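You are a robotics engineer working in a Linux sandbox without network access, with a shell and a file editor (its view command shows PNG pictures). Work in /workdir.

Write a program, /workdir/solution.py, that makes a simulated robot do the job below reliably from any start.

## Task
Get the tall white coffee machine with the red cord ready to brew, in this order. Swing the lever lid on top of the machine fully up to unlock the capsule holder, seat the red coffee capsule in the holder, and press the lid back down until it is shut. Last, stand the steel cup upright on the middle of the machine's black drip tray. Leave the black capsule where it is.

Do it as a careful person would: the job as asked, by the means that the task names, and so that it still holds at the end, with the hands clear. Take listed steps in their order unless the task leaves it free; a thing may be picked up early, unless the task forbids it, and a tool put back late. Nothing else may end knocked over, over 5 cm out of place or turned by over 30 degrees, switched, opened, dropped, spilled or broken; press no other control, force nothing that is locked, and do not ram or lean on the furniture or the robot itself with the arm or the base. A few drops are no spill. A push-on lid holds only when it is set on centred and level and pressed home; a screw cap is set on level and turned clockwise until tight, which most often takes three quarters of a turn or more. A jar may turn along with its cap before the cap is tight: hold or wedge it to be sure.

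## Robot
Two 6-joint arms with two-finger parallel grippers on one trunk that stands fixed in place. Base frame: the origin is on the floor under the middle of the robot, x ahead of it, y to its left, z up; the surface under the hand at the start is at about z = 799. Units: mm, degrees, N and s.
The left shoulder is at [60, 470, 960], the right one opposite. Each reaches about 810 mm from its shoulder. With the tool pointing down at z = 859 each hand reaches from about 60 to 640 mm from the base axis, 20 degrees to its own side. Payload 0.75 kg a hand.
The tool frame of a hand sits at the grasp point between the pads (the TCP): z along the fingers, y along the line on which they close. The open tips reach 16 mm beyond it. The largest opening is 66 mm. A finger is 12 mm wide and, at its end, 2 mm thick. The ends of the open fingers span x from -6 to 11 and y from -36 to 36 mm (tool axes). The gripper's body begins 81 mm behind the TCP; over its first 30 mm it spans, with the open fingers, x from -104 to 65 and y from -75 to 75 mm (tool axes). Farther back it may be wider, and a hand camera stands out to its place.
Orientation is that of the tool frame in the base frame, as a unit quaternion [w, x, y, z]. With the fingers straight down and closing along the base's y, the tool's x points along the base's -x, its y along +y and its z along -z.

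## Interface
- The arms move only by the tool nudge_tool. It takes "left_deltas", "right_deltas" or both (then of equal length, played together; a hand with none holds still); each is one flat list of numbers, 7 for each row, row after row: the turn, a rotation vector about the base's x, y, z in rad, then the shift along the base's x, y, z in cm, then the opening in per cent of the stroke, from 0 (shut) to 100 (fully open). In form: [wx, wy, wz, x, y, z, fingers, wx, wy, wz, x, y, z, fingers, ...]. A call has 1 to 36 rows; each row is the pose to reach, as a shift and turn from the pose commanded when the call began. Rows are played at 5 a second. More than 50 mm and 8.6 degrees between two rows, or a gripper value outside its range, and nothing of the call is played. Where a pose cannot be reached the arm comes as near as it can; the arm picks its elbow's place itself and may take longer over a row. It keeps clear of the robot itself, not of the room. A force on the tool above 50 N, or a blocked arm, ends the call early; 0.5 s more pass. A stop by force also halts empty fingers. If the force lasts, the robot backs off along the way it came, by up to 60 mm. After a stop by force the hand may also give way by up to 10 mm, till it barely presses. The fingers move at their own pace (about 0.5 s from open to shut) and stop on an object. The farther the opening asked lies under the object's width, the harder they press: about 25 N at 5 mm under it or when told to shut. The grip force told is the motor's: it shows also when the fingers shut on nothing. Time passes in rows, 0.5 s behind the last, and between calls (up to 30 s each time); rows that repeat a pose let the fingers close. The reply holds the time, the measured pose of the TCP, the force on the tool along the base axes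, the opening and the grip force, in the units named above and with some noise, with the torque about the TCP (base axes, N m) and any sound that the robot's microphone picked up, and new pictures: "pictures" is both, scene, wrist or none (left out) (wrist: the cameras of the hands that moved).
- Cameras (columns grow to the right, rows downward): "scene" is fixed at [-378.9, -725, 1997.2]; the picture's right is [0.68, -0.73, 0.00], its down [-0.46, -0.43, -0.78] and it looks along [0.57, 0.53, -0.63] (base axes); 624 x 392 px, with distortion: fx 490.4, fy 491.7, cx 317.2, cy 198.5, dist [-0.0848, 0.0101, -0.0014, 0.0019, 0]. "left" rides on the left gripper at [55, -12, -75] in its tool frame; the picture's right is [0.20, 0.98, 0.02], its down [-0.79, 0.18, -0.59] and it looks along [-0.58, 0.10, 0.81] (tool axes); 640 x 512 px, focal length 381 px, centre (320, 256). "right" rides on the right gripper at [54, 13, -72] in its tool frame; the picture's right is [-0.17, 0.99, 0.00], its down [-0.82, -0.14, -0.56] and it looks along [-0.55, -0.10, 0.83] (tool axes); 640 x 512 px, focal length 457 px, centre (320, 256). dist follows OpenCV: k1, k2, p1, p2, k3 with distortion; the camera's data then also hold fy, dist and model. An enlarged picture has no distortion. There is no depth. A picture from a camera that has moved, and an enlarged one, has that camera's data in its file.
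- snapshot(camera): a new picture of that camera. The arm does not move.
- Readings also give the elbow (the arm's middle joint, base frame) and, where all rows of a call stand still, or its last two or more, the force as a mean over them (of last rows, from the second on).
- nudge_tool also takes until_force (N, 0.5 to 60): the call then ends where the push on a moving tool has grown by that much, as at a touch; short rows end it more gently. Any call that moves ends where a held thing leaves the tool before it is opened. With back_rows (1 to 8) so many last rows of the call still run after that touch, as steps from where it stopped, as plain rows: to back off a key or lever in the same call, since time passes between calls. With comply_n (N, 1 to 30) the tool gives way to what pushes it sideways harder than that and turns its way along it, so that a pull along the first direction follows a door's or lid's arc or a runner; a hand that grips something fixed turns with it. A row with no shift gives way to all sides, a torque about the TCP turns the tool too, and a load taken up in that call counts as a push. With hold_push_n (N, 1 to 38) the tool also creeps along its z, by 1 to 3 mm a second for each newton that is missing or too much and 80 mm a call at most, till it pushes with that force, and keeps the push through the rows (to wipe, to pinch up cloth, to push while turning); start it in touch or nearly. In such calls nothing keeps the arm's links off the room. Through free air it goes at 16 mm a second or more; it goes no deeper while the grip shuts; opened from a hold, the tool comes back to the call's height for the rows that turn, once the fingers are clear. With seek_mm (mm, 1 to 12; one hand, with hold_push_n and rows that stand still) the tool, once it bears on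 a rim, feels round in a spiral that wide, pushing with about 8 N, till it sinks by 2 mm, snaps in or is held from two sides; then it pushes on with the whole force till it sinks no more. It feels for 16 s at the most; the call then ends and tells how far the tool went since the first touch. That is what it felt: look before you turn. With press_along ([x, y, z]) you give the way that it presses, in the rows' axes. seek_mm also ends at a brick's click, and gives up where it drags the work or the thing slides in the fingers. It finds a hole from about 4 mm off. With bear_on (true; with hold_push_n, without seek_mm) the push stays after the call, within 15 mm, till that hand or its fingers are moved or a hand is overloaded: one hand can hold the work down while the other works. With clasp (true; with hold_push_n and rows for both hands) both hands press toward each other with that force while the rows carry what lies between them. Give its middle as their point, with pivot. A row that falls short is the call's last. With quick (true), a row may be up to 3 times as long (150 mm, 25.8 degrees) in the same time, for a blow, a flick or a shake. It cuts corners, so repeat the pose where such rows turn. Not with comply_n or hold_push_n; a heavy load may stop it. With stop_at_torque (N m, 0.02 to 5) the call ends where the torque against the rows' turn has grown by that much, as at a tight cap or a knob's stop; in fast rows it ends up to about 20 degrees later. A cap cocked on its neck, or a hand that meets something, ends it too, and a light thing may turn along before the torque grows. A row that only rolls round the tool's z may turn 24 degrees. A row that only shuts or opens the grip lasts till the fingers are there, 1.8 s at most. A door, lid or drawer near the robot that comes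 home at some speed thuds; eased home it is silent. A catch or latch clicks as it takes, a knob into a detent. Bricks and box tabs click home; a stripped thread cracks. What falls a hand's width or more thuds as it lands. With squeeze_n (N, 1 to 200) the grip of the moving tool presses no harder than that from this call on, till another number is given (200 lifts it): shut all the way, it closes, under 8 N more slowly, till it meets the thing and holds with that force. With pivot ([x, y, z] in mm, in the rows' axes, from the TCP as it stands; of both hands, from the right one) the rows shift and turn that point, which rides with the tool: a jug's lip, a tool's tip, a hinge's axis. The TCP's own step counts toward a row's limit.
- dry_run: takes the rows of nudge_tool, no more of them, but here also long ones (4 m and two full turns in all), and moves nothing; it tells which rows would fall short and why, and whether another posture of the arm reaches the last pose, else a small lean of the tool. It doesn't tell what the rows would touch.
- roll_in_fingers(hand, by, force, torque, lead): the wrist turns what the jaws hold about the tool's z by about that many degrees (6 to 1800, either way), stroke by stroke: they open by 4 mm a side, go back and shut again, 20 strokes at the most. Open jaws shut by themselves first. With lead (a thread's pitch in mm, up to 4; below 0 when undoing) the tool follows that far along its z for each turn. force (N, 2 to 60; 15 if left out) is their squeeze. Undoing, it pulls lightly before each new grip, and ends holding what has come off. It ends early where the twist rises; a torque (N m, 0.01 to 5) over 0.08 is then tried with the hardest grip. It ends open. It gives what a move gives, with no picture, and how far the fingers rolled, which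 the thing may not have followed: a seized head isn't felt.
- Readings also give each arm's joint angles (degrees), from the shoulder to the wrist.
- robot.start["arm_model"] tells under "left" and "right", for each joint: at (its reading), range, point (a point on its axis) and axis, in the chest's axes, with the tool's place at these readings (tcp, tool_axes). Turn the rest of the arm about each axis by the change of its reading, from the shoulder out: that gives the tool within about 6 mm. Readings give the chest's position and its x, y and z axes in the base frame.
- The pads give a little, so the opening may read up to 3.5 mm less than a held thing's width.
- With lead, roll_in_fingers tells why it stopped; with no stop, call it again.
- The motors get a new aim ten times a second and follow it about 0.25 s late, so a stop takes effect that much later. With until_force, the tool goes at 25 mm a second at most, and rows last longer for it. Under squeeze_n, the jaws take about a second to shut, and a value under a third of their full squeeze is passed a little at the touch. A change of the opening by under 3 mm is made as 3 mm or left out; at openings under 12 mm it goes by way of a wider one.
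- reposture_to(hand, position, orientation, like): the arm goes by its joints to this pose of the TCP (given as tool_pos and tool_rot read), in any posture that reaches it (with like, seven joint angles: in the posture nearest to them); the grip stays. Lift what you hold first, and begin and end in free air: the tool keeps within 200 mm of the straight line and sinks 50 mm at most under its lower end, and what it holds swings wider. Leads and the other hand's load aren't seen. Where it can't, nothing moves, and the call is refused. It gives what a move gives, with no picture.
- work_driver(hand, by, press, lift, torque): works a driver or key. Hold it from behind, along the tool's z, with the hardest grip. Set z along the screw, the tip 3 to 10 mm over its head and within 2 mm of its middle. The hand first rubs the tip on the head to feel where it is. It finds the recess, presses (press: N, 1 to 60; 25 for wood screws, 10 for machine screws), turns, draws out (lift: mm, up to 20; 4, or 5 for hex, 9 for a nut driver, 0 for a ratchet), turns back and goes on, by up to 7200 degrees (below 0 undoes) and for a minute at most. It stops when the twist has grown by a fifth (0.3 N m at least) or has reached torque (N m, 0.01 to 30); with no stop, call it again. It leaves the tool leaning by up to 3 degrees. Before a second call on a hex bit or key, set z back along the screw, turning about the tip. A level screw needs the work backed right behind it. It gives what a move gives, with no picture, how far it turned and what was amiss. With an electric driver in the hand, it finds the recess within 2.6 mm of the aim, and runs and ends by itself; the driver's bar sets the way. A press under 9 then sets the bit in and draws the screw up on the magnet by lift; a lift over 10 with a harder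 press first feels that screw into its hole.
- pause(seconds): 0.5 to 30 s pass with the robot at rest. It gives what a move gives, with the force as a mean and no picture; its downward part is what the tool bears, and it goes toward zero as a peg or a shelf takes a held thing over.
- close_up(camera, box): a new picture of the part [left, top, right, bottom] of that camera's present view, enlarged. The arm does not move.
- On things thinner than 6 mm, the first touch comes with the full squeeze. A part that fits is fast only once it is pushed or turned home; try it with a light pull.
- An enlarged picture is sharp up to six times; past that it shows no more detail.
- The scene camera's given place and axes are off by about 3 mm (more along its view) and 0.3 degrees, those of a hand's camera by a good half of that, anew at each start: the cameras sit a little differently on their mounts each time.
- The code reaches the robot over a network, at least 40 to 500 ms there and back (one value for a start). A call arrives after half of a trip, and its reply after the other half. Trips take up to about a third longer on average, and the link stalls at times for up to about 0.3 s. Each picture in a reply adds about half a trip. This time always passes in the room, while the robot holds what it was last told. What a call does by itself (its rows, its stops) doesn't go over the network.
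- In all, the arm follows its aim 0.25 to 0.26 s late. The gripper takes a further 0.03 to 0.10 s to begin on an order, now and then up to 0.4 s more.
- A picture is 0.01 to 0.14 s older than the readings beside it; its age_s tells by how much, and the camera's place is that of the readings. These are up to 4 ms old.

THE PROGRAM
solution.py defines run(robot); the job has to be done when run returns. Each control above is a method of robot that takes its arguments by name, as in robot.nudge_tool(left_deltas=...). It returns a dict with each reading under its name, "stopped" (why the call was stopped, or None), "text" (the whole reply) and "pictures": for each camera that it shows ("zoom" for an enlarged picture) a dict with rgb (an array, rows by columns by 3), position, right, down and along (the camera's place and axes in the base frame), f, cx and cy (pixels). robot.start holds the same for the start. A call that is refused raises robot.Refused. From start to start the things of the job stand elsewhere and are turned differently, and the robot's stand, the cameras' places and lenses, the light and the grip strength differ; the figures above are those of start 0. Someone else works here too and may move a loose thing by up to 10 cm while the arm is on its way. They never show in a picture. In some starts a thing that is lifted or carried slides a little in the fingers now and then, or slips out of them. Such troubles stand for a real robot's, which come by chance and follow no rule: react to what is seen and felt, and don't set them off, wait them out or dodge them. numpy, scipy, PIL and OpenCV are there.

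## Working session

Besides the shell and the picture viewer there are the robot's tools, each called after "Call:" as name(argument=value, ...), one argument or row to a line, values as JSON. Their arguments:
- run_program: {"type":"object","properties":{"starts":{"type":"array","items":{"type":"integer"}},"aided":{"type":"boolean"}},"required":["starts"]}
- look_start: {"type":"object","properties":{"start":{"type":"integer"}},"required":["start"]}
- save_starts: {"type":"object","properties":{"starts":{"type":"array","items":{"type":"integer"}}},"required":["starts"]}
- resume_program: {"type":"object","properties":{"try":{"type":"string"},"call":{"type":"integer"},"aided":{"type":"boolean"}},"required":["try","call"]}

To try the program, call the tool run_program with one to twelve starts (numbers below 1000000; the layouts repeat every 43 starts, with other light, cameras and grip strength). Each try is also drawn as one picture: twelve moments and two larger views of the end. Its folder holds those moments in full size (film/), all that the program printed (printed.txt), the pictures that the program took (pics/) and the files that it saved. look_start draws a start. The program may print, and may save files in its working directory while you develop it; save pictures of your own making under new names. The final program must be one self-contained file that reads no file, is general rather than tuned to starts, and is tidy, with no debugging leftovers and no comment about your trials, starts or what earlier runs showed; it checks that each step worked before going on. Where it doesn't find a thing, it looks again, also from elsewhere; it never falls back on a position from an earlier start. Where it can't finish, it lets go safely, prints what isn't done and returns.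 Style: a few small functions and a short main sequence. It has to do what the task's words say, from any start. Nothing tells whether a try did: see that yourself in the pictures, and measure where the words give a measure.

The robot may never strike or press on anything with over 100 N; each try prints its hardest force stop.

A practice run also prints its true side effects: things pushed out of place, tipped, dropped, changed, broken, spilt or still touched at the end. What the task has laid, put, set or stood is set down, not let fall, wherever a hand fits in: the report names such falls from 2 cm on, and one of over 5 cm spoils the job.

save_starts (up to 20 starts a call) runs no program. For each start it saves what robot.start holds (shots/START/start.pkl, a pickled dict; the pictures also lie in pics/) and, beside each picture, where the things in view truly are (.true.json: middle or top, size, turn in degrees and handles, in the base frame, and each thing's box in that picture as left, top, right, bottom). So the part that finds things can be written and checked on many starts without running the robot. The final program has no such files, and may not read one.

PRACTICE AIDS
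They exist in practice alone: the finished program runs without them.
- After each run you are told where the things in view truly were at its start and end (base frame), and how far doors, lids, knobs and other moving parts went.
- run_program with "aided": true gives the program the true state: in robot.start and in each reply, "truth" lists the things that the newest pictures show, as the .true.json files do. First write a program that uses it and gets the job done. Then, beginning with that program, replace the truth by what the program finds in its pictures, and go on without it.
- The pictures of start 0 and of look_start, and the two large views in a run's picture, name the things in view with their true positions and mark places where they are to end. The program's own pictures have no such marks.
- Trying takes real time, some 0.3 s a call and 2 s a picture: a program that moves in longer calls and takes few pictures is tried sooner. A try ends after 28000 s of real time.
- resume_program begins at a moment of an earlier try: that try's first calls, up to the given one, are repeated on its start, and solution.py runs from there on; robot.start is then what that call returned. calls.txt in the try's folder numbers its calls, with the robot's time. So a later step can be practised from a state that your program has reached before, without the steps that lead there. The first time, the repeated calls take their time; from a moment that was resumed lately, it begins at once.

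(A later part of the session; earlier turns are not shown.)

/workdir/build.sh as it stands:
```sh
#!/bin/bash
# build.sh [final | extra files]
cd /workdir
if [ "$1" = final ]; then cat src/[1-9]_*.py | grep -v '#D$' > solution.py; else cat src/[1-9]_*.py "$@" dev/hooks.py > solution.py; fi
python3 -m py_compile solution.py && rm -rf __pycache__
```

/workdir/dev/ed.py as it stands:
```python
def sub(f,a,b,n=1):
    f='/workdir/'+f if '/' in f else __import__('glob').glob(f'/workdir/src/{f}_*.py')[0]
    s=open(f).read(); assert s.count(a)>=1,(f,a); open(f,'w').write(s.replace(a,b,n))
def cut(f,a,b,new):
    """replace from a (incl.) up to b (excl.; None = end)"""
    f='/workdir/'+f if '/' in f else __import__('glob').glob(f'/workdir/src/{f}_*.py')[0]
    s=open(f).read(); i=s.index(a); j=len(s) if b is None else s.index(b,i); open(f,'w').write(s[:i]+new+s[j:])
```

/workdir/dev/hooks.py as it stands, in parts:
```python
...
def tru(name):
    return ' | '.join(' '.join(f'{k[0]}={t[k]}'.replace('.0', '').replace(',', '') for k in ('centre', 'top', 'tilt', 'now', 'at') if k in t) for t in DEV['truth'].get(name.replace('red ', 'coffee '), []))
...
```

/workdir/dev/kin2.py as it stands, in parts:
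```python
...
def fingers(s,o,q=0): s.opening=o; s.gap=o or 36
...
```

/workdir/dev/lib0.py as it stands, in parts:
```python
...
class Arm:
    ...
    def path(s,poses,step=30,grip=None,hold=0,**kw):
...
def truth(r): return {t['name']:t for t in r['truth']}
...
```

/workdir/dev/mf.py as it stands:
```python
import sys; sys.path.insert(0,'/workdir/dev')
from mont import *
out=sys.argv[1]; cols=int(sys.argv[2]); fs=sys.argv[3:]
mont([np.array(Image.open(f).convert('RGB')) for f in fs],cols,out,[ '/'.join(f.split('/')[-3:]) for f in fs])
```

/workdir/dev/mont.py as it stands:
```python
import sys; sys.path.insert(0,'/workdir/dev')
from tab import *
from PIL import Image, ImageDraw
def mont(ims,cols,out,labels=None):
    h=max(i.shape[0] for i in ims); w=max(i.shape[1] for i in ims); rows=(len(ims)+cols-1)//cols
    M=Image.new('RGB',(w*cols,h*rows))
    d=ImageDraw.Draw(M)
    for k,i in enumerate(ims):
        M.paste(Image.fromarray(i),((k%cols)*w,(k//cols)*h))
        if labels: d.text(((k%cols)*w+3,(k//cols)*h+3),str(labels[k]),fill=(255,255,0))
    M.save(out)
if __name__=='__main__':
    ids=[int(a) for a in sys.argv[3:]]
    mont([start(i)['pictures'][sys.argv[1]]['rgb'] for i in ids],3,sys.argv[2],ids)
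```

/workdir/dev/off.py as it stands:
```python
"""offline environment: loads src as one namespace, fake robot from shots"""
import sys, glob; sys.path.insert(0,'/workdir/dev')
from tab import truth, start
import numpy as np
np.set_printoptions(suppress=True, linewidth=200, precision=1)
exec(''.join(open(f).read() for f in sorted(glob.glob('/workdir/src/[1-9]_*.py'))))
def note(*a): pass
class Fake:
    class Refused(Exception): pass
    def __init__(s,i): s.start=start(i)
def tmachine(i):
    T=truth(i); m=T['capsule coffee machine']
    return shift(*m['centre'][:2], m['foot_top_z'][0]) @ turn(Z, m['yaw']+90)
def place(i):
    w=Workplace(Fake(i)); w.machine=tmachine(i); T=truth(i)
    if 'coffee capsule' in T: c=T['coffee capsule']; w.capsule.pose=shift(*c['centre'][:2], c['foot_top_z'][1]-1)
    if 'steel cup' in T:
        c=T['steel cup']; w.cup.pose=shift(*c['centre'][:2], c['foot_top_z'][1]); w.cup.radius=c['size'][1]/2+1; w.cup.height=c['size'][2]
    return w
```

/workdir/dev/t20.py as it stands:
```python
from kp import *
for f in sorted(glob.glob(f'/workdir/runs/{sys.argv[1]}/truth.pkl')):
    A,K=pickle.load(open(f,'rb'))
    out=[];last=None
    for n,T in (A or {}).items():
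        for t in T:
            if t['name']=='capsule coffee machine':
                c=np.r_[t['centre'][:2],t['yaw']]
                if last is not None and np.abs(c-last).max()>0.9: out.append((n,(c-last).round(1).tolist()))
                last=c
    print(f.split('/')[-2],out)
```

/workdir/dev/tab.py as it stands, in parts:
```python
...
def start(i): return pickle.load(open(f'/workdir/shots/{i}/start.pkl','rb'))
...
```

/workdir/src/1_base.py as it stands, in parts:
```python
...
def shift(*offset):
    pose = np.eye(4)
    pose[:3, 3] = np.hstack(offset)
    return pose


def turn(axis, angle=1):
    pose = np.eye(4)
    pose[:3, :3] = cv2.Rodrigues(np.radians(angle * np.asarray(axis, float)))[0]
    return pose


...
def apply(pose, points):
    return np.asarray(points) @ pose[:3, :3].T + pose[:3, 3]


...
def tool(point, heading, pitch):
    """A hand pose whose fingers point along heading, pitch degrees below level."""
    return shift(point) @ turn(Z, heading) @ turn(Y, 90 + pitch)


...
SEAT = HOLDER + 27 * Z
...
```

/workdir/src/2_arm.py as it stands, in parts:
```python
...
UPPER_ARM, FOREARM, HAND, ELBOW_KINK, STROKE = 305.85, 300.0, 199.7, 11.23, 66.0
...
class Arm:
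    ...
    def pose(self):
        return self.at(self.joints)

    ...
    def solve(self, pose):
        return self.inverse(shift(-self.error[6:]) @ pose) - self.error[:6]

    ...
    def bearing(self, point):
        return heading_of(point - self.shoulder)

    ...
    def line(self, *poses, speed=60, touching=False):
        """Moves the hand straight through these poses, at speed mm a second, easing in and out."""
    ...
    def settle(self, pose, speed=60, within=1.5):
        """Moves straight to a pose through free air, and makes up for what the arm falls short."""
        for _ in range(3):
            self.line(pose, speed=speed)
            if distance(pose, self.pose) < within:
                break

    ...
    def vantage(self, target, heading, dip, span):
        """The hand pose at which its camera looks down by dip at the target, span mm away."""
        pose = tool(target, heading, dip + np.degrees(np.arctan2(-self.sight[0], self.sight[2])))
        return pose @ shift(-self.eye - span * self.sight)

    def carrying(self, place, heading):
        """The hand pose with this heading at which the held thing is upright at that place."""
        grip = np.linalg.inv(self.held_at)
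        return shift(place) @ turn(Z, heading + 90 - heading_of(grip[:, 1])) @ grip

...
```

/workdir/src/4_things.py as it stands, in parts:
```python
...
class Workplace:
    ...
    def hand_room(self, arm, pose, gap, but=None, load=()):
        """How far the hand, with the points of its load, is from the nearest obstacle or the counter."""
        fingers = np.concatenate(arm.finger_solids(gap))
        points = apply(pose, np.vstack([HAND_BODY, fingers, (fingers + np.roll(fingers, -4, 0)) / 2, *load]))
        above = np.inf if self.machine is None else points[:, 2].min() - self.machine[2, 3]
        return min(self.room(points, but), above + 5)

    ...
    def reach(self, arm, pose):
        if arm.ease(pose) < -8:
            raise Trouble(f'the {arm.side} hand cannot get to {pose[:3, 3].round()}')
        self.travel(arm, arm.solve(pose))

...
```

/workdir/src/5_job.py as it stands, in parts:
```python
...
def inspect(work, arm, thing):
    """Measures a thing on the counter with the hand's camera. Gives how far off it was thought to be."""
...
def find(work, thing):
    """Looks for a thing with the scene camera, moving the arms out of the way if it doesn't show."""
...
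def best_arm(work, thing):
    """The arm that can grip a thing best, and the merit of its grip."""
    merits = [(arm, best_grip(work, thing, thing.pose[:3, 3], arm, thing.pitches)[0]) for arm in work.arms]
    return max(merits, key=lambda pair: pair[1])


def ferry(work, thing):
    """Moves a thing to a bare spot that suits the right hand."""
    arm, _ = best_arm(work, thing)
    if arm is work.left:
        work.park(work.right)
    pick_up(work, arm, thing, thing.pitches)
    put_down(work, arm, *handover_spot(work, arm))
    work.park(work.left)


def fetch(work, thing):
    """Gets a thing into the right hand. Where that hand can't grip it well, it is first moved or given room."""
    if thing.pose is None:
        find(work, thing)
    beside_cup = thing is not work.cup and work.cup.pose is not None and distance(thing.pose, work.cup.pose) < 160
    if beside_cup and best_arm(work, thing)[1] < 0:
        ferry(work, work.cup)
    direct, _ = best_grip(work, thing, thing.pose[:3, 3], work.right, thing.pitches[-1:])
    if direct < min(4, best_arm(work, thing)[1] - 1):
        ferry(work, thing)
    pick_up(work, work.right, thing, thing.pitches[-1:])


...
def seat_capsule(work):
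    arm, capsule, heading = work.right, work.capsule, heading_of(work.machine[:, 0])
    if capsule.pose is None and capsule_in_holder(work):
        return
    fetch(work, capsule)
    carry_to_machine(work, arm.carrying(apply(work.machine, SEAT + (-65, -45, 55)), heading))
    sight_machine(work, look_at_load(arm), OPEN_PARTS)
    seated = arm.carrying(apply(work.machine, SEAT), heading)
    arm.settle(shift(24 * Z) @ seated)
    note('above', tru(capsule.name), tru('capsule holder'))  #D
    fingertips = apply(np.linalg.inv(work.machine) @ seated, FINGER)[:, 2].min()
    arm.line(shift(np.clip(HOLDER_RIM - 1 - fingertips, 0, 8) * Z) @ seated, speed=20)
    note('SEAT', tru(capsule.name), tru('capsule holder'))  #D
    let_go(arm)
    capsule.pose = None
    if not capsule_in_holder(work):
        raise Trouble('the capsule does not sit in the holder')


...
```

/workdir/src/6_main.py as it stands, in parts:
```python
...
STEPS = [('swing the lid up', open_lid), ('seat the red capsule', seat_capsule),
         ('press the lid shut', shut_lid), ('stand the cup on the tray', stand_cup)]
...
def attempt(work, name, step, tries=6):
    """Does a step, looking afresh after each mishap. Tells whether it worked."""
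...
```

Call:
run_program(
  starts=[14,28,30,31,32,35,36,39,40],
  aided=true,
)

```text
start 14: the program ran to its end; ended at 276 s after 160 calls; force stops 0; side effects: none; picture: runs/028_start14/film.png
truly, at the start (base frame, mm): capsule lid middle [564.0, -292.0, 1147.0], turned to -0.0 degrees (shut 0.0, open 100.0); coffee capsule middle [322.0, 160.0, 816.0], turned 130.0 degrees; steel cup middle [291.0, 420.0, 845.0], turned 150.0 degrees; coffee machine drip tray top [533.0, -298.0, 869.0], turned -79.0 degrees; long coffee key middle [496.0, -324.0, 1045.0], slid to -0.0 (shut 0.0, open 2.0); espresso key middle [490.0, -288.0, 1045.0], slid to -0.0 (shut 0.0, open 2.0); humidifier tank middle [625.0, 550.0, 957.0], turned -87.0 degrees; humidifier mist dial middle [544.0, 491.0, 844.0], turned to 0.0 degrees (shut 0.0, open 120.0); capsule coffee machine middle [608.0, -284.0, 965.0], turned -79.0 degrees; television power key middle [648.0, -679.0, 1067.0], slid to -0.0 (shut 0.0, open 2.0); humidifier middle [626.0, 520.0, 927.0], turned -87.0 degrees; long spoon middle [242.0, 791.0, 805.0], turned -177.0 degrees
truly, at the end (base frame, mm): capsule lid middle [563.0, -291.0, 1147.0], turned to -0.0 degrees (shut 0.0, open 100.0); coffee capsule middle [563.0, -293.0, 1121.0], turned 74.0 degrees; steel cup middle [529.0, -298.0, 912.0], turned 124.0 degrees; coffee machine drip tray top [533.0, -298.0, 869.0], turned -79.0 degrees; long spoon middle [242.0, 791.0, 805.0], turned -177.0 degrees; long coffee key middle [496.0, -323.0, 1045.0], slid to -0.0 (shut 0.0, open 2.0); espresso key middle [489.0, -287.0, 1045.0], slid to -0.0 (shut 0.0, open 2.0); humidifier mist dial middle [544.0, 491.0, 844.0], turned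 to 0.0 degrees (shut 0.0, open 120.0); humidifier tank middle [625.0, 550.0, 957.0], turned -87.0 degrees; capsule coffee machine middle [608.0, -283.0, 965.0], turned -79.0 degrees
truly, parts that move: capsule lid turns from 0 (shut) to 100 (open) degrees: -0 at the start, -0 to 100 on the way, -0 at the end; long coffee key slides from 0 (shut) to 2 (open) mm: -0 at the start, -0 to -0 on the way, -0 at the end; espresso key slides from 0 (shut) to 2 (open) mm: -0 at the start, -0 to -0 on the way, -0 at the end; humidifier mist dial turns from 0 (shut) to 120 (open) degrees: 0 at the start, 0 to 0 on the way, 0 at the end; television power key slides from 0 (shut) to 2 (open) mm: -0 at the start, -0 to -0 on the way, -0 at the end; toaster browning dial turns from 0 (shut) to 250 (open) degrees: 100 at the start, 100 to 100 on the way, 100 at the end; long counter near door turns from 0 (shut) to 100 (open) degrees: 0 at the start, 0 to 0 on the way, 0 at the end; long counter far door turns from 0 (shut) to 100 (open) degrees: 0 at the start, 0 to 0 on the way, 0 at the end
The machine is ready to brew.

start 28: the program ran to its end; ended at 352 s after 193 calls; force stops 0; side effects: none; picture: runs/028_start28/film.png
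truly, at the start (base frame, mm): capsule lid middle [554.0, -235.0, 1150.0], turned to -0.0 degrees (shut 0.0, open 100.0); coffee capsule middle [407.0, 275.0, 820.0], turned 42.0 degrees; steel cup middle [504.0, 420.0, 849.0], turned -149.0 degrees; coffee machine drip tray top [523.0, -240.0, 873.0], turned -82.0 degrees; long coffee key middle [485.0, -264.0, 1049.0], slid to -0.0 (shut 0.0, open 2.0); espresso key middle [480.0, -228.0, 1049.0], slid to -0.0 (shut 0.0, open 2.0); television power key middle [622.0, -626.0, 1071.0], slid to -0.0 (shut 0.0, open 2.0); humidifier mist dial middle [567.0, 547.0, 848.0], turned to 0.0 degrees (shut 0.0, open 120.0); humidifier tank middle [651.0, 603.0, 961.0], turned -90.0 degrees; capsule coffee machine middle [599.0, -229.0, 968.0], turned -82.0 degrees
truly, at the end (base frame, mm): capsule lid middle [554.0, -235.0, 1150.0], turned to -0.0 degrees (shut 0.0, open 100.0); coffee capsule middle [545.0, -238.0, 1125.0], turned -20.0 degrees; steel cup middle [521.0, -237.0, 916.0], turned -170.0 degrees; coffee machine drip tray top [523.0, -240.0, 873.0], turned -82.0 degrees; long coffee key middle [485.0, -263.0, 1049.0], slid to -0.0 (shut 0.0, open 2.0); espresso key middle [480.0, -228.0, 1049.0], slid to -0.0 (shut 0.0, open 2.0); humidifier mist dial middle [567.0, 547.0, 848.0], turned to 0.0 degrees (shut 0.0, open 120.0)
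truly, parts that move: capsule lid turns from 0 (shut) to 100 (open) degrees: -0 at the start, -0 to 100 on the way, -0 at the end; long coffee key slides from 0 (shut) to 2 (open) mm: -0 at the start, -0 to -0 on the way, -0 at the end; espresso key slides from 0 (shut) to 2 (open) mm: -0 at the start, -0 to -0 on the way, -0 at the end; television power key slides from 0 (shut) to 2 (open) mm: -0 at the start, -0 to -0 on the way, -0 at the end; humidifier mist dial turns from 0 (shut) to 120 (open) degrees: 0 at the start, 0 to 0 on the way, 0 at the end; long counter near door turns from 0 (shut) to 100 (open) degrees: 0 at the start, 0 to 0 on the way, 0 at the end; long counter far door turns from 0 (shut) to 100 (open) degrees: 0 at the start, 0 to 0 on the way, 0 at the end; toaster lever slides from 0 (shut) to 76 (open) mm: -0 at the start, -0 to -0 on the way, -0 at the end
The machine is ready to brew.

start 30: the program ran to its end; ended at 314 s after 192 calls; force stops 0; side effects: none; picture: runs/028_start30/film.png
truly, at the start (base frame, mm): capsule lid middle [606.0, -314.0, 1139.0], turned to -0.0 degrees (shut 0.0, open 100.0); coffee capsule middle [390.0, 201.0, 809.0], turned 130.0 degrees; steel cup middle [406.0, 397.0, 836.0], turned 81.0 degrees; coffee machine drip tray top [575.0, -318.0, 862.0], turned -83.0 degrees; capsule coffee machine middle [651.0, -309.0, 958.0], turned -83.0 degrees
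truly, at the end (base frame, mm): capsule lid middle [606.0, -314.0, 1139.0], turned to -0.0 degrees (shut 0.0, open 100.0); steel cup middle [573.0, -318.0, 903.0], turned 47.0 degrees; long coffee key middle [537.0, -341.0, 1038.0], slid to -0.0 (shut 0.0, open 2.0)
truly, parts that move: capsule lid turns from 0 (shut) to 100 (open) degrees: -0 at the start, -0 to 100 on the way, -0 at the end; espresso key slides from 0 (shut) to 2 (open) mm: -0 at the start, -0 to -0 on the way, -0 at the end; long coffee key slides from 0 (shut) to 2 (open) mm: -0 at the start, -0 to -0 on the way, -0 at the end; humidifier mist dial turns from 0 (shut) to 120 (open) degrees: 0 at the start, 0 to 0 on the way, 0 at the end; long counter near door turns from 0 (shut) to 100 (open) degrees: 0 at the start, 0 to 0 on the way, 0 at the end
The machine is ready to brew.

start 31: the program ran to its end; ended at 232 s after 132 calls; force stops 0; side effects: none; picture: runs/028_start31/film.png
truly, at the start (base frame, mm): capsule lid middle [398.0, -825.0, 1151.0], turned to -0.0 degrees (shut 0.0, open 100.0); coffee capsule middle [583.0, -386.0, 820.0], turned -47.0 degrees; capsule holder top [394.0, -823.0, 1112.0], turned -125.0 degrees; steel cup middle [730.0, -280.0, 844.0], turned -46.0 degrees; coffee machine drip tray top [372.0, -807.0, 874.0], turned -125.0 degrees; long coffee key middle [329.0, -799.0, 1050.0], slid to -0.0 (shut 0.0, open 2.0); espresso key middle [349.0, -770.0, 1050.0], slid to -0.0 (shut 0.0, open 2.0); capsule coffee machine middle [435.0, -851.0, 969.0], turned -125.0 degrees
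truly, at the end (base frame, mm): capsule lid middle [398.0, -825.0, 1151.0], turned to -0.0 degrees (shut 0.0, open 100.0); coffee capsule middle [392.0, -823.0, 1125.0], turned -102.0 degrees; capsule holder top [394.0, -823.0, 1112.0], turned -125.0 degrees; steel cup middle [371.0, -806.0, 911.0], turned -80.0 degrees; coffee machine drip tray top [372.0, -808.0, 874.0], turned -125.0 degrees; capsule coffee machine middle [435.0, -851.0, 969.0], turned -125.0 degrees
truly, parts that move: capsule lid turns from 0 (shut) to 100 (open) degrees: -0 at the start, -0 to 100 on the way, -0 at the end; long coffee key slides from 0 (shut) to 2 (open) mm: -0 at the start, -0 to -0 on the way, -0 at the end; espresso key slides from 0 (shut) to 2 (open) mm: -0 at the start, -0 to -0 on the way, -0 at the end; humidifier mist dial turns from 0 (shut) to 120 (open) degrees: 0 at the start, 0 to 0 on the way, 0 at the end; long counter near door turns from 0 (shut) to 100 (open) degrees: 0 at the start, 0 to 0 on the way, 0 at the end; long counter far door turns from 0 (shut) to 100 (open) degrees: 0 at the start, 0 to 0 on the way, 0 at the end
The machine is ready to brew.

start 32: the program ran to its end; ended at 363 s after 186 calls; force stops 0; side effects: none; picture: runs/028_start32/film.png
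truly, at the start (base frame, mm): capsule lid middle [542.0, -260.0, 1152.0], turned to -0.0 degrees (shut 0.0, open 100.0); coffee capsule middle [368.0, 296.0, 822.0], turned 110.0 degrees; capsule holder top [537.0, -261.0, 1113.0], turned -85.0 degrees; steel cup middle [516.0, 340.0, 851.0], turned -64.0 degrees; coffee machine drip tray top [510.0, -263.0, 875.0], turned -85.0 degrees; television power key middle [588.0, -653.0, 1073.0], slid to -0.0 (shut 0.0, open 2.0); capsule coffee machine middle [587.0, -256.0, 970.0], turned -85.0 degrees; humidifier mist dial middle [598.0, 521.0, 850.0], turned to 0.0 degrees (shut 0.0, open 120.0); humidifier tank middle [684.0, 572.0, 963.0], turned -93.0 degrees
truly, at the end (base frame, mm): capsule lid middle [542.0, -259.0, 1152.0], turned to -0.0 degrees (shut 0.0, open 100.0); capsule holder top [537.0, -260.0, 1113.0], turned -85.0 degrees; steel cup middle [511.0, -261.0, 918.0], turned -90.0 degrees; coffee machine drip tray top [510.0, -262.0, 875.0], turned -85.0 degrees; humidifier mist dial middle [598.0, 521.0, 850.0], turned to 0.0 degrees (shut 0.0, open 120.0); capsule coffee machine middle [587.0, -256.0, 970.0], turned -85.0 degrees
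truly, parts that move: capsule lid turns from 0 (shut) to 100 (open) degrees: -0 at the start, -0 to 100 on the way, -0 at the end; television power key slides from 0 (shut) to 2 (open) mm: -0 at the start, -0 to -0 on the way, -0 at the end; humidifier mist dial turns from 0 (shut) to 120 (open) degrees: 0 at the start, 0 to 0 on the way, 0 at the end; espresso key slides from 0 (shut) to 2 (open) mm: -0 at the start, -0 to -0 on the way, -0 at the end; long coffee key slides from 0 (shut) to 2 (open) mm: -0 at the start, -0 to -0 on the way, -0 at the end; long counter far door turns from 0 (shut) to 100 (open) degrees: 0 at the start, 0 to 0 on the way, 0 at the end
The machine is ready to brew.

start 35: the program ran to its end; ended at 337 s after 189 calls; force stops 0; side effects: none; picture: runs/028_start35/film.png
truly, at the start (base frame, mm): capsule lid middle [524.0, -280.0, 1151.0], turned to -0.0 degrees (shut 0.0, open 100.0); coffee capsule middle [389.0, 188.0, 821.0], turned -132.0 degrees; steel cup middle [457.0, 304.0, 849.0], turned 53.0 degrees; coffee machine drip tray top [492.0, -282.0, 874.0], turned -87.0 degrees; television power key middle [555.0, -675.0, 1072.0], slid to -0.0 (shut 0.0, open 2.0); capsule coffee machine middle [569.0, -278.0, 970.0], turned -87.0 degrees; humidifier mist dial middle [610.0, 498.0, 849.0], turned to 0.0 degrees (shut 0.0, open 120.0)
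truly, at the end (base frame, mm): capsule lid middle [524.0, -279.0, 1151.0], turned to -0.0 degrees (shut 0.0, open 100.0); coffee capsule middle [518.0, -281.0, 1126.0], turned 173.0 degrees; steel cup middle [489.0, -278.0, 916.0], turned 37.0 degrees; capsule coffee machine middle [569.0, -277.0, 970.0], turned -87.0 degrees; humidifier mist dial middle [610.0, 498.0, 849.0], turned to 0.0 degrees (shut 0.0, open 120.0)
truly, parts that move: capsule lid turns from 0 (shut) to 100 (open) degrees: -0 at the start, -0 to 100 on the way, -0 at the end; television power key slides from 0 (shut) to 2 (open) mm: -0 at the start, -0 to -0 on the way, -0 at the end; humidifier mist dial turns from 0 (shut) to 120 (open) degrees: 0 at the start, 0 to 0 on the way, 0 at the end; long coffee key slides from 0 (shut) to 2 (open) mm: -0 at the start, -0 to -0 on the way, -0 at the end; espresso key slides from 0 (shut) to 2 (open) mm: -0 at the start, -0 to -0 on the way, -0 at the end
The machine is ready to brew.

start 36: the program ran to its end; ended at 348 s after 195 calls; force stops 0; side effects: none; picture: runs/028_start36/film.png
truly, at the start (base frame, mm): capsule lid middle [554.0, -324.0, 1145.0], turned to -0.0 degrees (shut 0.0, open 100.0); coffee capsule middle [520.0, 159.0, 815.0], turned 38.0 degrees; steel cup middle [376.0, 328.0, 842.0], turned 13.0 degrees; coffee machine drip tray top [523.0, -326.0, 868.0], turned -86.0 degrees; capsule coffee machine middle [600.0, -321.0, 963.0], turned -86.0 degrees
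truly, at the end (base frame, mm): capsule lid middle [554.0, -323.0, 1145.0], turned to -0.0 degrees (shut 0.0, open 100.0); coffee capsule middle [547.0, -323.0, 1120.0], turned -39.0 degrees; steel cup middle [523.0, -317.0, 909.0], turned -11.0 degrees; capsule coffee machine middle [600.0, -321.0, 963.0], turned -86.0 degrees
truly, parts that move: capsule lid turns from 0 (shut) to 100 (open) degrees: -0 at the start, -0 to 100 on the way, -0 at the end; long coffee key slides from 0 (shut) to 2 (open) mm: -0 at the start, -0 to -0 on the way, -0 at the end; espresso key slides from 0 (shut) to 2 (open) mm: -0 at the start, -0 to -0 on the way, -0 at the end; humidifier mist dial turns from 0 (shut) to 120 (open) degrees: 0 at the start, 0 to 0 on the way, 0 at the end; long counter far door turns from 0 (shut) to 100 (open) degrees: 0 at the start, 0 to 0 on the way, 0 at the end; long counter near door turns from 0 (shut) to 100 (open) degrees: 0 at the start, 0 to 0 on the way, 0 at the end
The machine is ready to brew.

start 39: the program ran to its end; ended at 257 s after 134 calls; force stops 0; side effects: none; picture: runs/028_start39/film.png
truly, at the start (base frame, mm): capsule lid middle [439.0, -768.0, 1147.0], turned to -0.0 degrees (shut 0.0, open 100.0); coffee capsule middle [599.0, -292.0, 816.0], turned -4.0 degrees; steel cup middle [724.0, -196.0, 840.0], turned -177.0 degrees; coffee machine drip tray top [412.0, -753.0, 870.0], turned -120.0 degrees; long coffee key middle [368.0, -748.0, 1046.0], slid to -0.0 (shut 0.0, open 2.0); espresso key middle [386.0, -717.0, 1046.0], slid to -0.0 (shut 0.0, open 2.0); capsule coffee machine middle [478.0, -791.0, 965.0], turned -120.0 degrees
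truly, at the end (base frame, mm): capsule lid middle [439.0, -769.0, 1147.0], turned to -0.0 degrees (shut 0.0, open 100.0); coffee capsule middle [434.0, -769.0, 1121.0], turned -69.0 degrees; steel cup middle [411.0, -752.0, 907.0], turned 179.0 degrees; coffee machine drip tray top [411.0, -753.0, 870.0], turned -120.0 degrees; capsule coffee machine middle [478.0, -792.0, 965.0], turned -120.0 degrees
truly, parts that move: capsule lid turns from 0 (shut) to 100 (open) degrees: -0 at the start, -0 to 100 on the way, -0 at the end; long coffee key slides from 0 (shut) to 2 (open) mm: -0 at the start, -0 to -0 on the way, -0 at the end; espresso key slides from 0 (shut) to 2 (open) mm: -0 at the start, -0 to -0 on the way, -0 at the end; humidifier mist dial turns from 0 (shut) to 120 (open) degrees: 0 at the start, 0 to 0 on the way, 0 at the end; long counter near door turns from 0 (shut) to 100 (open) degrees: 0 at the start, 0 to 0 on the way, 0 at the end; long counter far door turns from 0 (shut) to 100 (open) degrees: 0 at the start, 0 to 0 on the way, 0 at the end
The machine is ready to brew.

start 40: the program ran to its end; ended at 346 s after 190 calls; force stops 0; side effects: none; picture: runs/028_start40/film.png
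truly, at the start (base frame, mm): capsule lid middle [568.0, -333.0, 1146.0], turned to -0.0 degrees (shut 0.0, open 100.0); coffee capsule middle [361.0, 174.0, 816.0], turned -37.0 degrees; steel cup middle [448.0, 388.0, 842.0], turned -152.0 degrees; coffee machine drip tray top [537.0, -336.0, 869.0], turned -85.0 degrees; long coffee key middle [498.0, -358.0, 1045.0], slid to -0.0 (shut 0.0, open 2.0); capsule coffee machine middle [613.0, -330.0, 964.0], turned -85.0 degrees; long spoon middle [361.0, 778.0, 804.0], turned 177.0 degrees
truly, at the end (base frame, mm): capsule lid middle [568.0, -332.0, 1146.0], turned to -0.0 degrees (shut 0.0, open 100.0); coffee capsule middle [560.0, -334.0, 1121.0], turned -93.0 degrees; steel cup middle [536.0, -334.0, 909.0], turned -176.0 degrees; coffee machine drip tray top [537.0, -335.0, 869.0], turned -85.0 degrees; long coffee key middle [498.0, -356.0, 1045.0], slid to -0.0 (shut 0.0, open 2.0); capsule coffee machine middle [613.0, -329.0, 964.0], turned -85.0 degrees
truly, parts that move: capsule lid turns from 0 (shut) to 100 (open) degrees: -0 at the start, -0 to 100 on the way, -0 at the end; long coffee key slides from 0 (shut) to 2 (open) mm: -0 at the start, -0 to -0 on the way, -0 at the end; espresso key slides from 0 (shut) to 2 (open) mm: -0 at the start, -0 to -0 on the way, -0 at the end; humidifier mist dial turns from 0 (shut) to 120 (open) degrees: 0 at the start, 0 to 0 on the way, 0 at the end; long counter near door turns from 0 (shut) to 100 (open) degrees: 0 at the start, 0 to 0 on the way, 0 at the end; long counter far door turns from 0 (shut) to 100 (open) degrees: 0 at the start, 0 to 0 on the way, 0 at the end
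The machine is ready to brew.
```

```bash
cd /workdir && grep -H -e TROUBLE -e CRASH runs/028*/log.txt; cd dev; python3 t20.py '028*'; cd ..; for d in runs/028*; do echo $d; grep -E 'SEAT|seated|STAND|cup on tray|lid angle' $d/log.txt | cut -c1-70 | sed -E 's/ c=.*//' | tr '\n' ';' | sed -E 's/[0-9]+ (lid angle|cup on tray)//g'; echo; grep -E 'SEAT' $d/log.txt; done; ls shots | wc -l; cat dev/tab.py | head -20
```

```text
028_start14 [(26, [1.0, 1.0, 0.0]), (27, [-1.0, 0.0, 0.0])]
028_start28 [(26, [1.0, 1.0, 0.0]), (27, [-1.0, -1.0, 0.0]), (75, [0.0, 1.0, 0.0]), (76, [0.0, -1.0, 0.0])]
028_start30 [(30, [2.0, 0.0, 0.0]), (31, [-2.0, 0.0, 0.0])]
028_start31 [(26, [1.0, -1.0, 1.0]), (27, [-1.0, 1.0, -1.0])]
028_start32 [(27, [0.0, 1.0, 0.0]), (160, [0.0, -1.0, 0.0])]
028_start35 [(27, [1.0, 1.0, 0.0]), (28, [-1.0, -1.0, 0.0]), (90, [0.0, 1.0, 0.0])]
028_start36 [(29, [1.0, 1.0, 0.0]), (30, [-1.0, -1.0, 0.0])]
028_start39 [(28, [0.0, -1.0, 0.0])]
028_start40 [(29, [1.0, 1.0, 0.0]), (30, [-1.0, 0.0, 0.0])]
runs/028_start14
 0.5 0.8638693; 103.0 0.5054305;51 SEAT;56 seated (array([6.7, -1.9, -4.7]), 1); 103.5 0.5083145; 2.5 0.8586409; 0.0 0.8655559;134 STAND 9; [-31.6 1.9 83.3] 1.0; [-17.3 4.8 84.1] 0.24; [0.1 -1.4 83 ] 0.35;
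51 SEAT c=[554 -294 1128] t=2 a=51 t=[559 -293 1107] a=51
runs/028_start28
 0.0 0.8583465; 102.0 0.5007284;74 SEAT;79 seated (array([-3 , -0.7, -2.3]), 4); 103.0 0.5007707; 2.5 0.8534088; 0.5 0.85111964;157 STAND 8; [-12.2 6.5 86.8] 0.09; [-8.5 6.7 85.6] 0.28; [-3.3 6.3 85.8] 0.11; [1.3 1.2 85.4] 0.37;
74 SEAT c=[544 -237 1131] t=2 a=74 t=[549 -236 1111] a=74
runs/028_start30
 0.5 0.82747746; 102.5 0.44581693;82 SEAT;87 seated (array([0.5, -1.1, -3.3]), 2); 101.5 0.45784274; 3.0 0.7050506; 0.0 0.83431464;166 STAND 9; [-26.3 10.2 83.5] 0.72; [-14.7 8.1 82.4] 0.47; [-1.9 0.3 82.5] 0.36;
82 SEAT c=[597 -316 1130] t=2 a=82 t=[602 -315 1100] a=82
runs/028_start31
 0.0 0.845337; 102.5 0.43098813;51 SEAT;56 seated (array([0.5, -1.4, -3.8]), 2); 102.5 0.49815664; 3.5 0.8395991; 0.0 0.8569477;106 STAND 8; [-23.2 -2.6 79.1] 1.0; [-14.5 -5.2 76 ] 0.44; [-2 -0.4 75.5] 0.1;
51 SEAT c=[390 -820 1130] t=2 a=51 t=[394 -823 1112] a=51
runs/028_start32
 0.5 0.80915713; 101.5 0.46481332;74 SEAT;79 seated (array([3 , -2.4, -4 ]), 1); 102.0 0.448914; 3.0 0.80387485; 0.5 0.8390081;159 STAND 8; [-29.5 8.5 90.5] 0.68; [-18.7 7.3 86.6] 0.35; [-0.1 0.3 86.3] 0.41;
74 SEAT c=[532 -260 1134] t=2 a=74 t=[537 -260 1113] a=74
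runs/028_start35
 0.5 0.8453146; 102.5 0.46349666;76 SEAT;81 seated (array([0.3, -0 , -3.3]), 2); 103.5 0.45712674; 3.0 0.84473777; 0.0 0.85094696;162 STAND 8; [-35.7 -2.3 85.2] 1.2; [-12 0.7 84.5] 0.58; [-2.5 2.8 84.2] 0.18;
76 SEAT c=[514 -281 1132] t=2 a=76 t=[519 -280 1112] a=76
runs/028_start36
 0.0 0.84669495; 101.5 0.50929826;78 SEAT;83 seated (array([0.3, 1.4, -3.9]), 2); 102.5 0.5164429; 2.5 0.84276104; 0.0 0.84756565;159 STAND 9; [-11.1 10.3 83.4] 0.42; [-8.4 10 82.9] 0.22; [-3.4 9.8 82.5] 0.22; [2.1 7.3 82.4] 0.04;
78 SEAT c=[546 -323 1127] t=1 a=78 t=[550 -324 1106] a=78
runs/028_start39
 0.0 0.85768014; 103.0 0.4625812;52 SEAT;57 seated (array([4.5, -1.8, -4.5]), 2); 103.5 0.45646337; 3.5 0.85610944; 0.0 0.8586322;107 STAND 8; [-22 -1.3 77 ] 0.63; [-15.9 -3.2 76.6] 0.33; [-1.6 0.4 76 ] 0.22;
52 SEAT c=[430 -765 1128] t=2 a=52 t=[434 -767 1108] a=52
runs/028_start40
 0.0 0.86354965; 102.0 0.5070474;79 SEAT;84 seated (array([-0.3, -0.6, -4.1]), 2); 102.0 0.52370477; 2.5 0.84301823; 0.0 0.8579698;163 STAND 9; [-32 7.3 82 ] 0.52; [-17.1 8.6 81.8] 0.25; [-0.6 0.4 80.8] 0.17;
79 SEAT c=[559 -335 1127] t=1 a=79 t=[564 -333 1107] a=79
60
import pickle, json, numpy as np
def truth(i):
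    T={}
    for c in ['scene','left','right']:
        for t in json.load(open(f'/workdir/shots/{i}/pics/000_{c}.true.json'))['things']: T[t['name']]=t
    return T
def start(i): return pickle.load(open(f'/workdir/shots/{i}/start.pkl','rb'))
if __name__=='__main__':
  names={}
  for i in range(60):
    T=truth(i); s=start(i); c=s['pictures']['scene']
    for n in T: names[n]=names.get(n,0)+1
    g=lambda n,k: T.get(n,{}).get(k)
    print(i,'M',g('capsule coffee machine','centre'),g('capsule coffee machine','yaw'),g('capsule coffee machine','size'),'cap',g('coffee capsule','centre'),g('coffee capsule','size'),g('coffee capsule','tilt'),'cup',g('steel cup','centre'),g('steel cup','size'),'lid',g('capsule lid','now'),'cam',c['position'].round(),round(c['f']),c['rgb'].shape[:2], s['left_tool_pos'], s['right_tool_pos'])
  print(names)
```

```bash
cd /workdir && for d in runs/028*; do echo $d; grep -B7 -A6 -E ' above ' $d/log.txt | grep -v -e travel -e fingers -e sight | cut -c1-150 | sed -E 's/ q \[.*//; s/ ->.*//' ; done | head -90; python3 dev/tab.py | grep -o 'cap \[[^c]*cup' | awk '{print $5,$6,$7,$8}' | sort | uniq -c; python3 dev/tab.py | grep -o 'lid [-0-9.A-Za-z]*' | sort | uniq -c
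```

```text
runs/028_start14
46   mv r 23 [377.9 -176.8 858.8] e [-0.6 -0.2 0 ]
47   mv r 28 [501.6 -342.3 1191 ] e [-0.3 -0.1 0.2]
49 hold 35.5 [4.6 0.7 -0.3] (array([4.7, 0.6, -0.3]), array([-0.1, -0.1, 0.1])) c=[499 -350 1173] t=2 a=49
49   correct r [-0.5 0.7 -6 0.2 -0.1 0.4]
50   mv r 10 [557 -286.3 1159.6] e [-0.3 -0.6 -0.3]
50 above c=[555 -294 1148] t=2 a=50 t=[559 -293 1107] a=50
51   mv r 9 [555.7 -286.4 1140.1] e [-1.6 -0.7 2.9]
51 SEAT c=[554 -294 1128] t=2 a=51 t=[559 -293 1107] a=51
51 release c=[554 -294 1128] t=2 a=51
53   mv r 12 [525 -292.4 1200.3] e [0.2 -0.3 -0.1]
53 released c=[563 -293 1121] t=0 a=53
runs/028_start28
69   mv r 10 [384.2 -115.9 869.3] e [-0.9 -0.2 1.1]
70   mv r 28 [500 -287.3 1201.7] e [-0.1 0.5 1.5]
72 hold 34.3 [4.5 2.3 -0.5] (array([4.5, 2.2, -0.6]), array([-0.2, 0.4, 0.1])) c=[487 -291 1178] t=2 a=72
72   correct r [-0.4 -1.3 -6.4 -1.6 -0.6 0 ]
73   mv r 11 [557.2 -232.9 1168.9] e [-0.7 0.9 -0.1]
73 above c=[544 -236 1151] t=2 a=73 t=[549 -236 1111] a=73
74   mv r 9 [556.4 -233.7 1148.9] e [-1.6 0.1 2.3]
74 SEAT c=[544 -237 1131] t=2 a=74 t=[549 -236 1111] a=74
74 release c=[544 -237 1131] t=2 a=74
76   mv r 13 [529.4 -246.5 1211.3] e [-0.7 0 1.5]
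76 released c=[545 -237 1125] t=0 a=76
runs/028_start30
76   mv r 12 [430 -191.1 870.2] e [-0.6 0.2 0.6]
77   mv r 2 [429.3 -191.8 841.7] e [-0.1 -0.7 2.3]
78   mv r 28 [537.8 -364.2 1171.7] e [-1.1 0.3 0.3]
80 hold 33.5 [-3.9 1.9 -0.9] (array([-1.3, 1.4, -5.1]), array([-1.9, -7.6, 1.2])) c=[535 -366 1171] t=9 a=80
80   correct r [0.5 2.4 -3.9 0.2 -1 -0 ]
81   mv r 11 [601.8 -311.7 1138.6] e [-0.4 0.2 0.6]
81 above c=[597 -316 1142] t=1 a=81 t=[602 -315 1100] a=81
82   mv r 8 [601.6 -312.1 1126 ] e [-0.7 -0.2 3.9]
82 SEAT c=[597 -316 1130] t=2 a=82 t=[602 -315 1100] a=82
82 release c=[597 -316 1130] t=2 a=82
84   mv r 12 [568 -315.9 1188.3] e [-1.8 -0.9 5.1]
84 released c=[601 -317 1114] t=0 a=84
runs/028_start31
45   mv r 21 [339.3 -628.8 898 ] e [-1.7 0.4 0.4]
46   mv r 6 [341.5 -627.8 868 ] e [1.1 -0.3 0.7]
47   mv r 28 [309.8 -832.4 1200.7] e [0.7 -0.6 1.4]
49 hold 35.8 [3.9 0.9 2.3] (array([4.1, 0.8, 2.3]), array([-0.3, 0.1, 0.2])) c=[314 -819 1181] t=3 a=49
49   correct r [1.5 3.2 -3.7 0.2 -0.6 0.4]
50   mv r 10 [388.5 -831.1 1168.8] e [0.2 0.4 0.4]
50 above c=[390 -820 1153] t=3 a=50 t=[394 -823 1112] a=50
51   mv r 10 [388.7 -830.7 1145.9] e [0.4 0.9 1.5]
51 SEAT c=[390 -820 1130] t=2 a=51 t=[394 -823 1112] a=51
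51 release c=[390 -820 1130] t=2 a=51
53   mv r 12 [364.1 -812.1 1207.6] e [0.5 0.3 1.9]
53 released c=[392 -823 1125] t=0 a=53
runs/028_start32
69   mv r 11 [380 -130.3 877.9] e [0.2 -1.1 1.5]
70   mv r 28 [487.7 -304.7 1209.3] e [-0.3 0.5 1 ]
72 hold 36.0 [4 1.6 0.5] (array([3.9, 1.4, 0.5]), array([-0.2, 0.2, 0.1])) c=[473 -310 1181] t=2 a=72
72   correct r [0.1 1.7 -4.4 0.3 -0.2 0.5]
73   mv r 10 [547.9 -252.8 1177.2] e [0.1 0.7 -0.1]
73 above c=[533 -260 1154] t=2 a=73 t=[537 -260 1113] a=73
74   mv r 9 [546.7 -253.3 1157 ] e [-1.1 0.1 2.6]
74 SEAT c=[532 -260 1134] t=2 a=74 t=[537 -260 1113] a=74
74 release c=[532 -260 1134] t=2 a=74
76   mv r 12 [516.4 -256.3 1217.4] e [0.1 -0.1 -0.2]
76 released c=[538 -262 1127] t=0 a=76
runs/028_start35
71   mv r 11 [362.3 -148.3 857.6] e [-0.3 -0.8 1.4]
72   mv r 28 [464.5 -328.1 1189.4] e [1.2 0.3 1.2]
74 hold 35.2 [4.6 2.8 0 ] (array([4.7, 2.5, 0.1]), array([0.2, -0.6, -0.2])) c=[452 -328 1179] t=3 a=74
74   correct r [-2.2 0.6 -5.4 -0.1 -0.2 0.3]
75   mv r 10 [524.6 -280 1156.5] e [-0.8 -0.7 -0.8]
75 above c=[515 -281 1152] t=2 a=75 t=[519 -280 1112] a=75
76   mv r 9 [523.9 -279.9 1136.8] e [-1.5 -0.7 2.6]
76 SEAT c=[514 -281 1132] t=2 a=76 t=[519 -280 1112] a=76
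76 release c=[514 -281 1132] t=2 a=76
78   mv r 12 [492.6 -281 1198.9] e [-0.3 0.4 1.3]
78 released c=[518 -280 1126] t=0 a=78
runs/028_start36
72   mv r 13 [394.8 -195.5 893 ] e [0 -0 0.1]
73   mv r 2 [395.1 -197.1 863.6] e [1.5 -1 1.2]
74   mv r 28 [496.9 -374.6 1196.4] e [1.4 1.2 2 ]
76 hold 34.7 [5.4 3.2 0.5] (array([5.6, 3 , -0.7]), array([2.4, -1 , -1.6])) c=[485 -373 1173] t=4 a=76
76   correct r [-1 0.8 -8.1 0.1 0.4 0.5]
77   mv r 10 [558.8 -327.1 1163 ] e [0.7 -0.9 0.8]
77 above c=[547 -325 1148] t=1 a=77 t=[550 -324 1106] a=77
78   mv r 9 [557.7 -325 1141.4] e [-0.4 1.2 1.8]
78 SEAT c=[546 -323 1127] t=1 a=78 t=[550 -324 1106] a=78
78 release c=[546 -323 1127] t=1 a=78
80   mv r 13 [525.4 -320.7 1202.7] e [0.4 -0.2 -0.1]
80 released c=[547 -323 1120] t=0 a=80
runs/028_start39
46   mv r 21 [373.1 -563.9 859.6] e [-0.7 0.8 0.1]
47   mv r 29 [358.8 -772.1 1192.4] e [-1.3 -0.1 0.9]
     60 [39.0, 39.0, 28.0] 0
     60 lid -0.0
```

```bash
cd /workdir && python3 - <<'E'
import sys; sys.path.insert(0,'dev')
from ed import *
sub('5','''    seated = arm.carrying(apply(work.machine, SEAT), heading)''','''    seated = arm.carrying(apply(work.machine, SEAT + 3.5 * X), heading)''')
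E
cd dev; cat > t21.py <<'E'
from off import *
for i in sorted(int(d.split('/')[-1]) for d in glob.glob('/workdir/shots/*')):
    w=place(i); out=[]
    for th in (w.capsule,w.cup):
        if th.pose is None: out.append('-'); continue
        arm,m=best_arm(w,th); d=np.linalg.norm((th.pose[:3,3]-arm.shoulder)[:2])
        out.append((arm.side[0],round(d),round(m)))
    if any(o!='-' and (o[2]<8 or o[1]>680) for o in out): print(i,i%43,out,truth(i).get('steel cup',{}).get('size'))
print(start(0)['arm_model']['right']['range'])
E
python3 t21.py
```

```text
10 10 [('r', 588, 11), ('r', 709, 11)] [71.0, 67.0, 82.0]
13 13 [('r', 508, 11), ('r', 716, 10)] [69.0, 66.0, 80.0]
19 19 [('l', 419, -8), ('l', 333, 12)] [72.0, 68.0, 85.0]
21 21 [('r', 661, 11), ('r', 713, 11)] [75.0, 71.0, 81.0]
31 31 [('r', 530, 11), ('r', 696, 11)] [73.0, 70.0, 75.0]
39 39 [('r', 568, 11), ('r', 718, 10)] [77.0, 73.0, 75.0]
41 41 [('r', 690, 9), ('r', 820, -13)] [75.0, 71.0, 85.0]
42 42 [('r', 628, -8), ('r', 561, 12)] [70.0, 66.0, 79.0]
53 10 [('r', 588, 11), ('r', 709, 11)] [71.0, 67.0, 82.0]
56 13 [('r', 508, 11), ('r', 716, 11)] [69.0, 66.0, 80.0]
[[-175.0, 175.0], [-104.0, 70.0], [0.0, 0.0], [2.0, 178.0], [-175.0, 175.0], [-105.0, 126.0], [-175.0, 175.0]]
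```

Call:
save_starts(
  starts=[84,127,170,213],
)

```text
shots/84: start.pkl, pics/000_scene.true.json, pics/000_right.true.json, pics/000_left.true.json
shots/127: start.pkl, pics/000_scene.true.json, pics/000_right.true.json, pics/000_left.true.json
shots/170: start.pkl, pics/000_scene.true.json, pics/000_right.true.json, pics/000_left.true.json
shots/213: start.pkl, pics/000_scene.true.json, pics/000_right.true.json, pics/000_left.true.json
```

```bash
cd /workdir/dev; python3 t21.py | tail -4; python3 - <<'E'
from tab import *
for i in (41,84,127,170,213): print(i, truth(i).get('steel cup'), truth(i)['capsule coffee machine']['centre'], start(i)['chest position'])
E
ls ../runs | grep start41; python3 mf.py m1.png 2 ../shots/41/pics/000_scene.png ../shots/84/pics/000_scene.png
```

```text
127 41 [('r', 690, 9), ('r', 820, -13)] [75.0, 71.0, 85.0]
170 41 [('r', 690, 9), ('r', 820, -13)] [75.0, 71.0, 85.0]
213 41 [('r', 690, 9), ('r', 820, -13)] [75.0, 71.0, 85.0]
[[-175.0, 175.0], [-104.0, 70.0], [0.0, 0.0], [2.0, 178.0], [-175.0, 175.0], [-105.0, 126.0], [-175.0, 175.0]]
41 {'name': 'steel cup', 'centre': [828.0, -182.0, 837.0], 'size': [75.0, 71.0, 85.0], 'yaw': 159.0, 'tilt': 0, 'foot_top_z': [794.0, 879.0]} [510.0, -805.0, 956.0] [-0.1, -0.1, 960.2]
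84 {'name': 'steel cup', 'centre': [828.0, -182.0, 837.0], 'size': [75.0, 71.0, 85.0], 'yaw': 159.0, 'tilt': 0, 'foot_top_z': [794.0, 879.0]} [510.0, -805.0, 956.0] [-0.0, -0.1, 960.0]
127 {'name': 'steel cup', 'centre': [828.0, -182.0, 837.0], 'size': [75.0, 71.0, 85.0], 'yaw': 159.0, 'tilt': 0, 'foot_top_z': [794.0, 879.0]} [510.0, -805.0, 956.0] [0.1, -0.1, 959.9]
170 {'name': 'steel cup', 'centre': [828.0, -182.0, 837.0], 'size': [75.0, 71.0, 85.0], 'yaw': 159.0, 'tilt': 0, 'foot_top_z': [794.0, 879.0]} [510.0, -805.0, 956.0] [-0.1, -0.2, 960.1]
213 {'name': 'steel cup', 'centre': [828.0, -182.0, 837.0], 'size': [75.0, 71.0, 85.0], 'yaw': 159.0, 'tilt': 0, 'foot_top_z': [794.0, 879.0]} [510.0, -805.0, 956.0] [0.0, 0.0, 960.1]
023_start41
```

View /workdir/dev/m1.png

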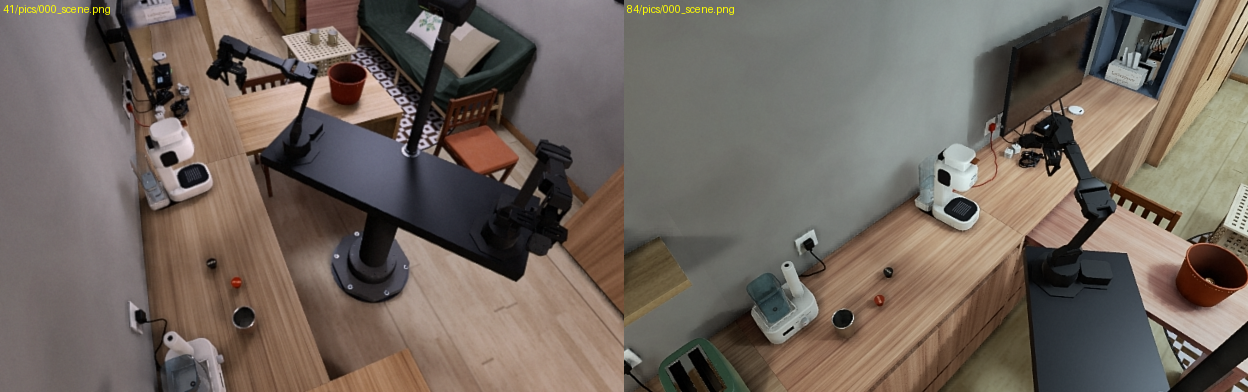

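```bash
cd /workdir && python3 - <<'E'
import sys; sys.path.insert(0,'dev')
from ed import *
sub('5','''def ferry(work, thing):''','''def draw_cup_near(work, arm):
    """Drags the cup nearer with the very fingertips of the stretched arm."""
    cup = work.cup
    outward = turn(Z, arm.bearing(cup.pose[:3, 3]))
    arm.opening = STROKE
    for span in (230, 170):
        work.reach(arm, cup.pose @ outward @ arm.vantage(-15 * Z, 0, 24, span))
        inspect(work, arm, cup)
    place, cup.pose = cup.pose @ outward, None
    pinch = tool((-12, 0, -24), 0, 18) @ shift(-16 * Z)
    work.reach(arm, place @ shift(-70 * X) @ pinch)
    arm.settle(place @ shift(-25 * X) @ pinch)
    arm.line(place @ pinch, speed=20, touching=True)
    note('tips', tru(cup.name))  #D
    arm.fingers(0, cup.squeeze)
    note('tips', arm.gap, tru(cup.name))  #D
    arm.line(place @ shift(-130, 0, 3) @ pinch, speed=40, touching=True)
    note('drawn', arm.gap, tru(cup.name))  #D
    arm.fingers(STROKE)
    arm.line(arm.pose @ shift(-50 * Z))
    find(work, cup)


def ferry(work, thing):''')
sub('5','''    beside_cup = thing is not''','''    spans = {arm: np.linalg.norm(thing.pose[:3, 3] - arm.shoulder) for arm in work.arms}
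    if thing is work.cup and min(spans.values()) > 760:
        draw_cup_near(work, min(spans, key=spans.get))
    beside_cup = thing is not''')
E
grep -n DONE runs/023_start41/log.txt; sed -n 75,90p runs/023_start41/calls.txt | cut -c1-100
cat > dev/cuponly.py <<'E'
attempt.__defaults__=(2,)
STEPS[:3]=[]
E
./build.sh dev/cuponly.py; cd dev; cat > t22.py <<'E'
from off import *
w=place(41); arm=w.right; cup=w.cup
o=turn(Z, arm.bearing(cup.pose[:3, 3]))
for span in (230,170): print(arm.solve(cup.pose @ o @ arm.vantage(-15 * Z, 0, 24, span)))
pinch = tool((-12, 0, -24), 0, 18) @ shift(-16 * Z)
for d in (0,25,70,130):
    p=cup.pose@o@shift(-d*X)@pinch; print(d,arm.solve(p), w.hand_room(arm,p,66,cup))
p0=cup.pose
for d in range(720,800,10):
    cup.pose=shift((d-820)*o[:3,0])@p0; w.capsule.pose=None; print(d,round(np.linalg.norm(cup.pose[:3,3]-arm.shoulder)),best_arm(w,cup)[1])
E
python3 t22.py
```

```text
36:31 DONE swing the lid up
80:64 DONE seat the red capsule
108:85 DONE press the lid shut
75 158.4 s nudge_tool
76 160.1 s nudge_tool
77 162.6 s nudge_tool
78 165.4 s nudge_tool
79 167.5 s nudge_tool
80 171.2 s nudge_tool
81 174.1 s nudge_tool
82 176.6 s nudge_tool
83 177.8 s nudge_tool
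84 179.2 s pause
85 179.7 s snapshot
86 186.5 s nudge_tool
87 187.9 s pause
88 188.3 s snapshot
89 191.5 s nudge_tool
90 193.8 s nudge_tool
[23.5 54.  36.4 -2.  54.6  3.5]
[22.2 69.5 11.2 -1.  64.2  1.8]
0 [20.6 78.6 19.   0.  10.4 -0. ] 29.187697452015527
25 [  20.6   65.8   45.2 -180.     2.9  180. ] 29.187697452015527
70 [  20.6   55.1   67.4  180.    14.5 -180. ] 29.187697452015527
130 [  20.6   45.5   88.   180.    25.5 -180. ] 29.187697452015527
720 725 9.105318992648694
730 735 5.271102095978666
740 745 3.3082379794597085
750 755 -13.049999999999999
760 765 -13.049999999999999
770 775 -13.049999999999999
780 785 -13.049999999999999
790 795 -13.049999999999999
```

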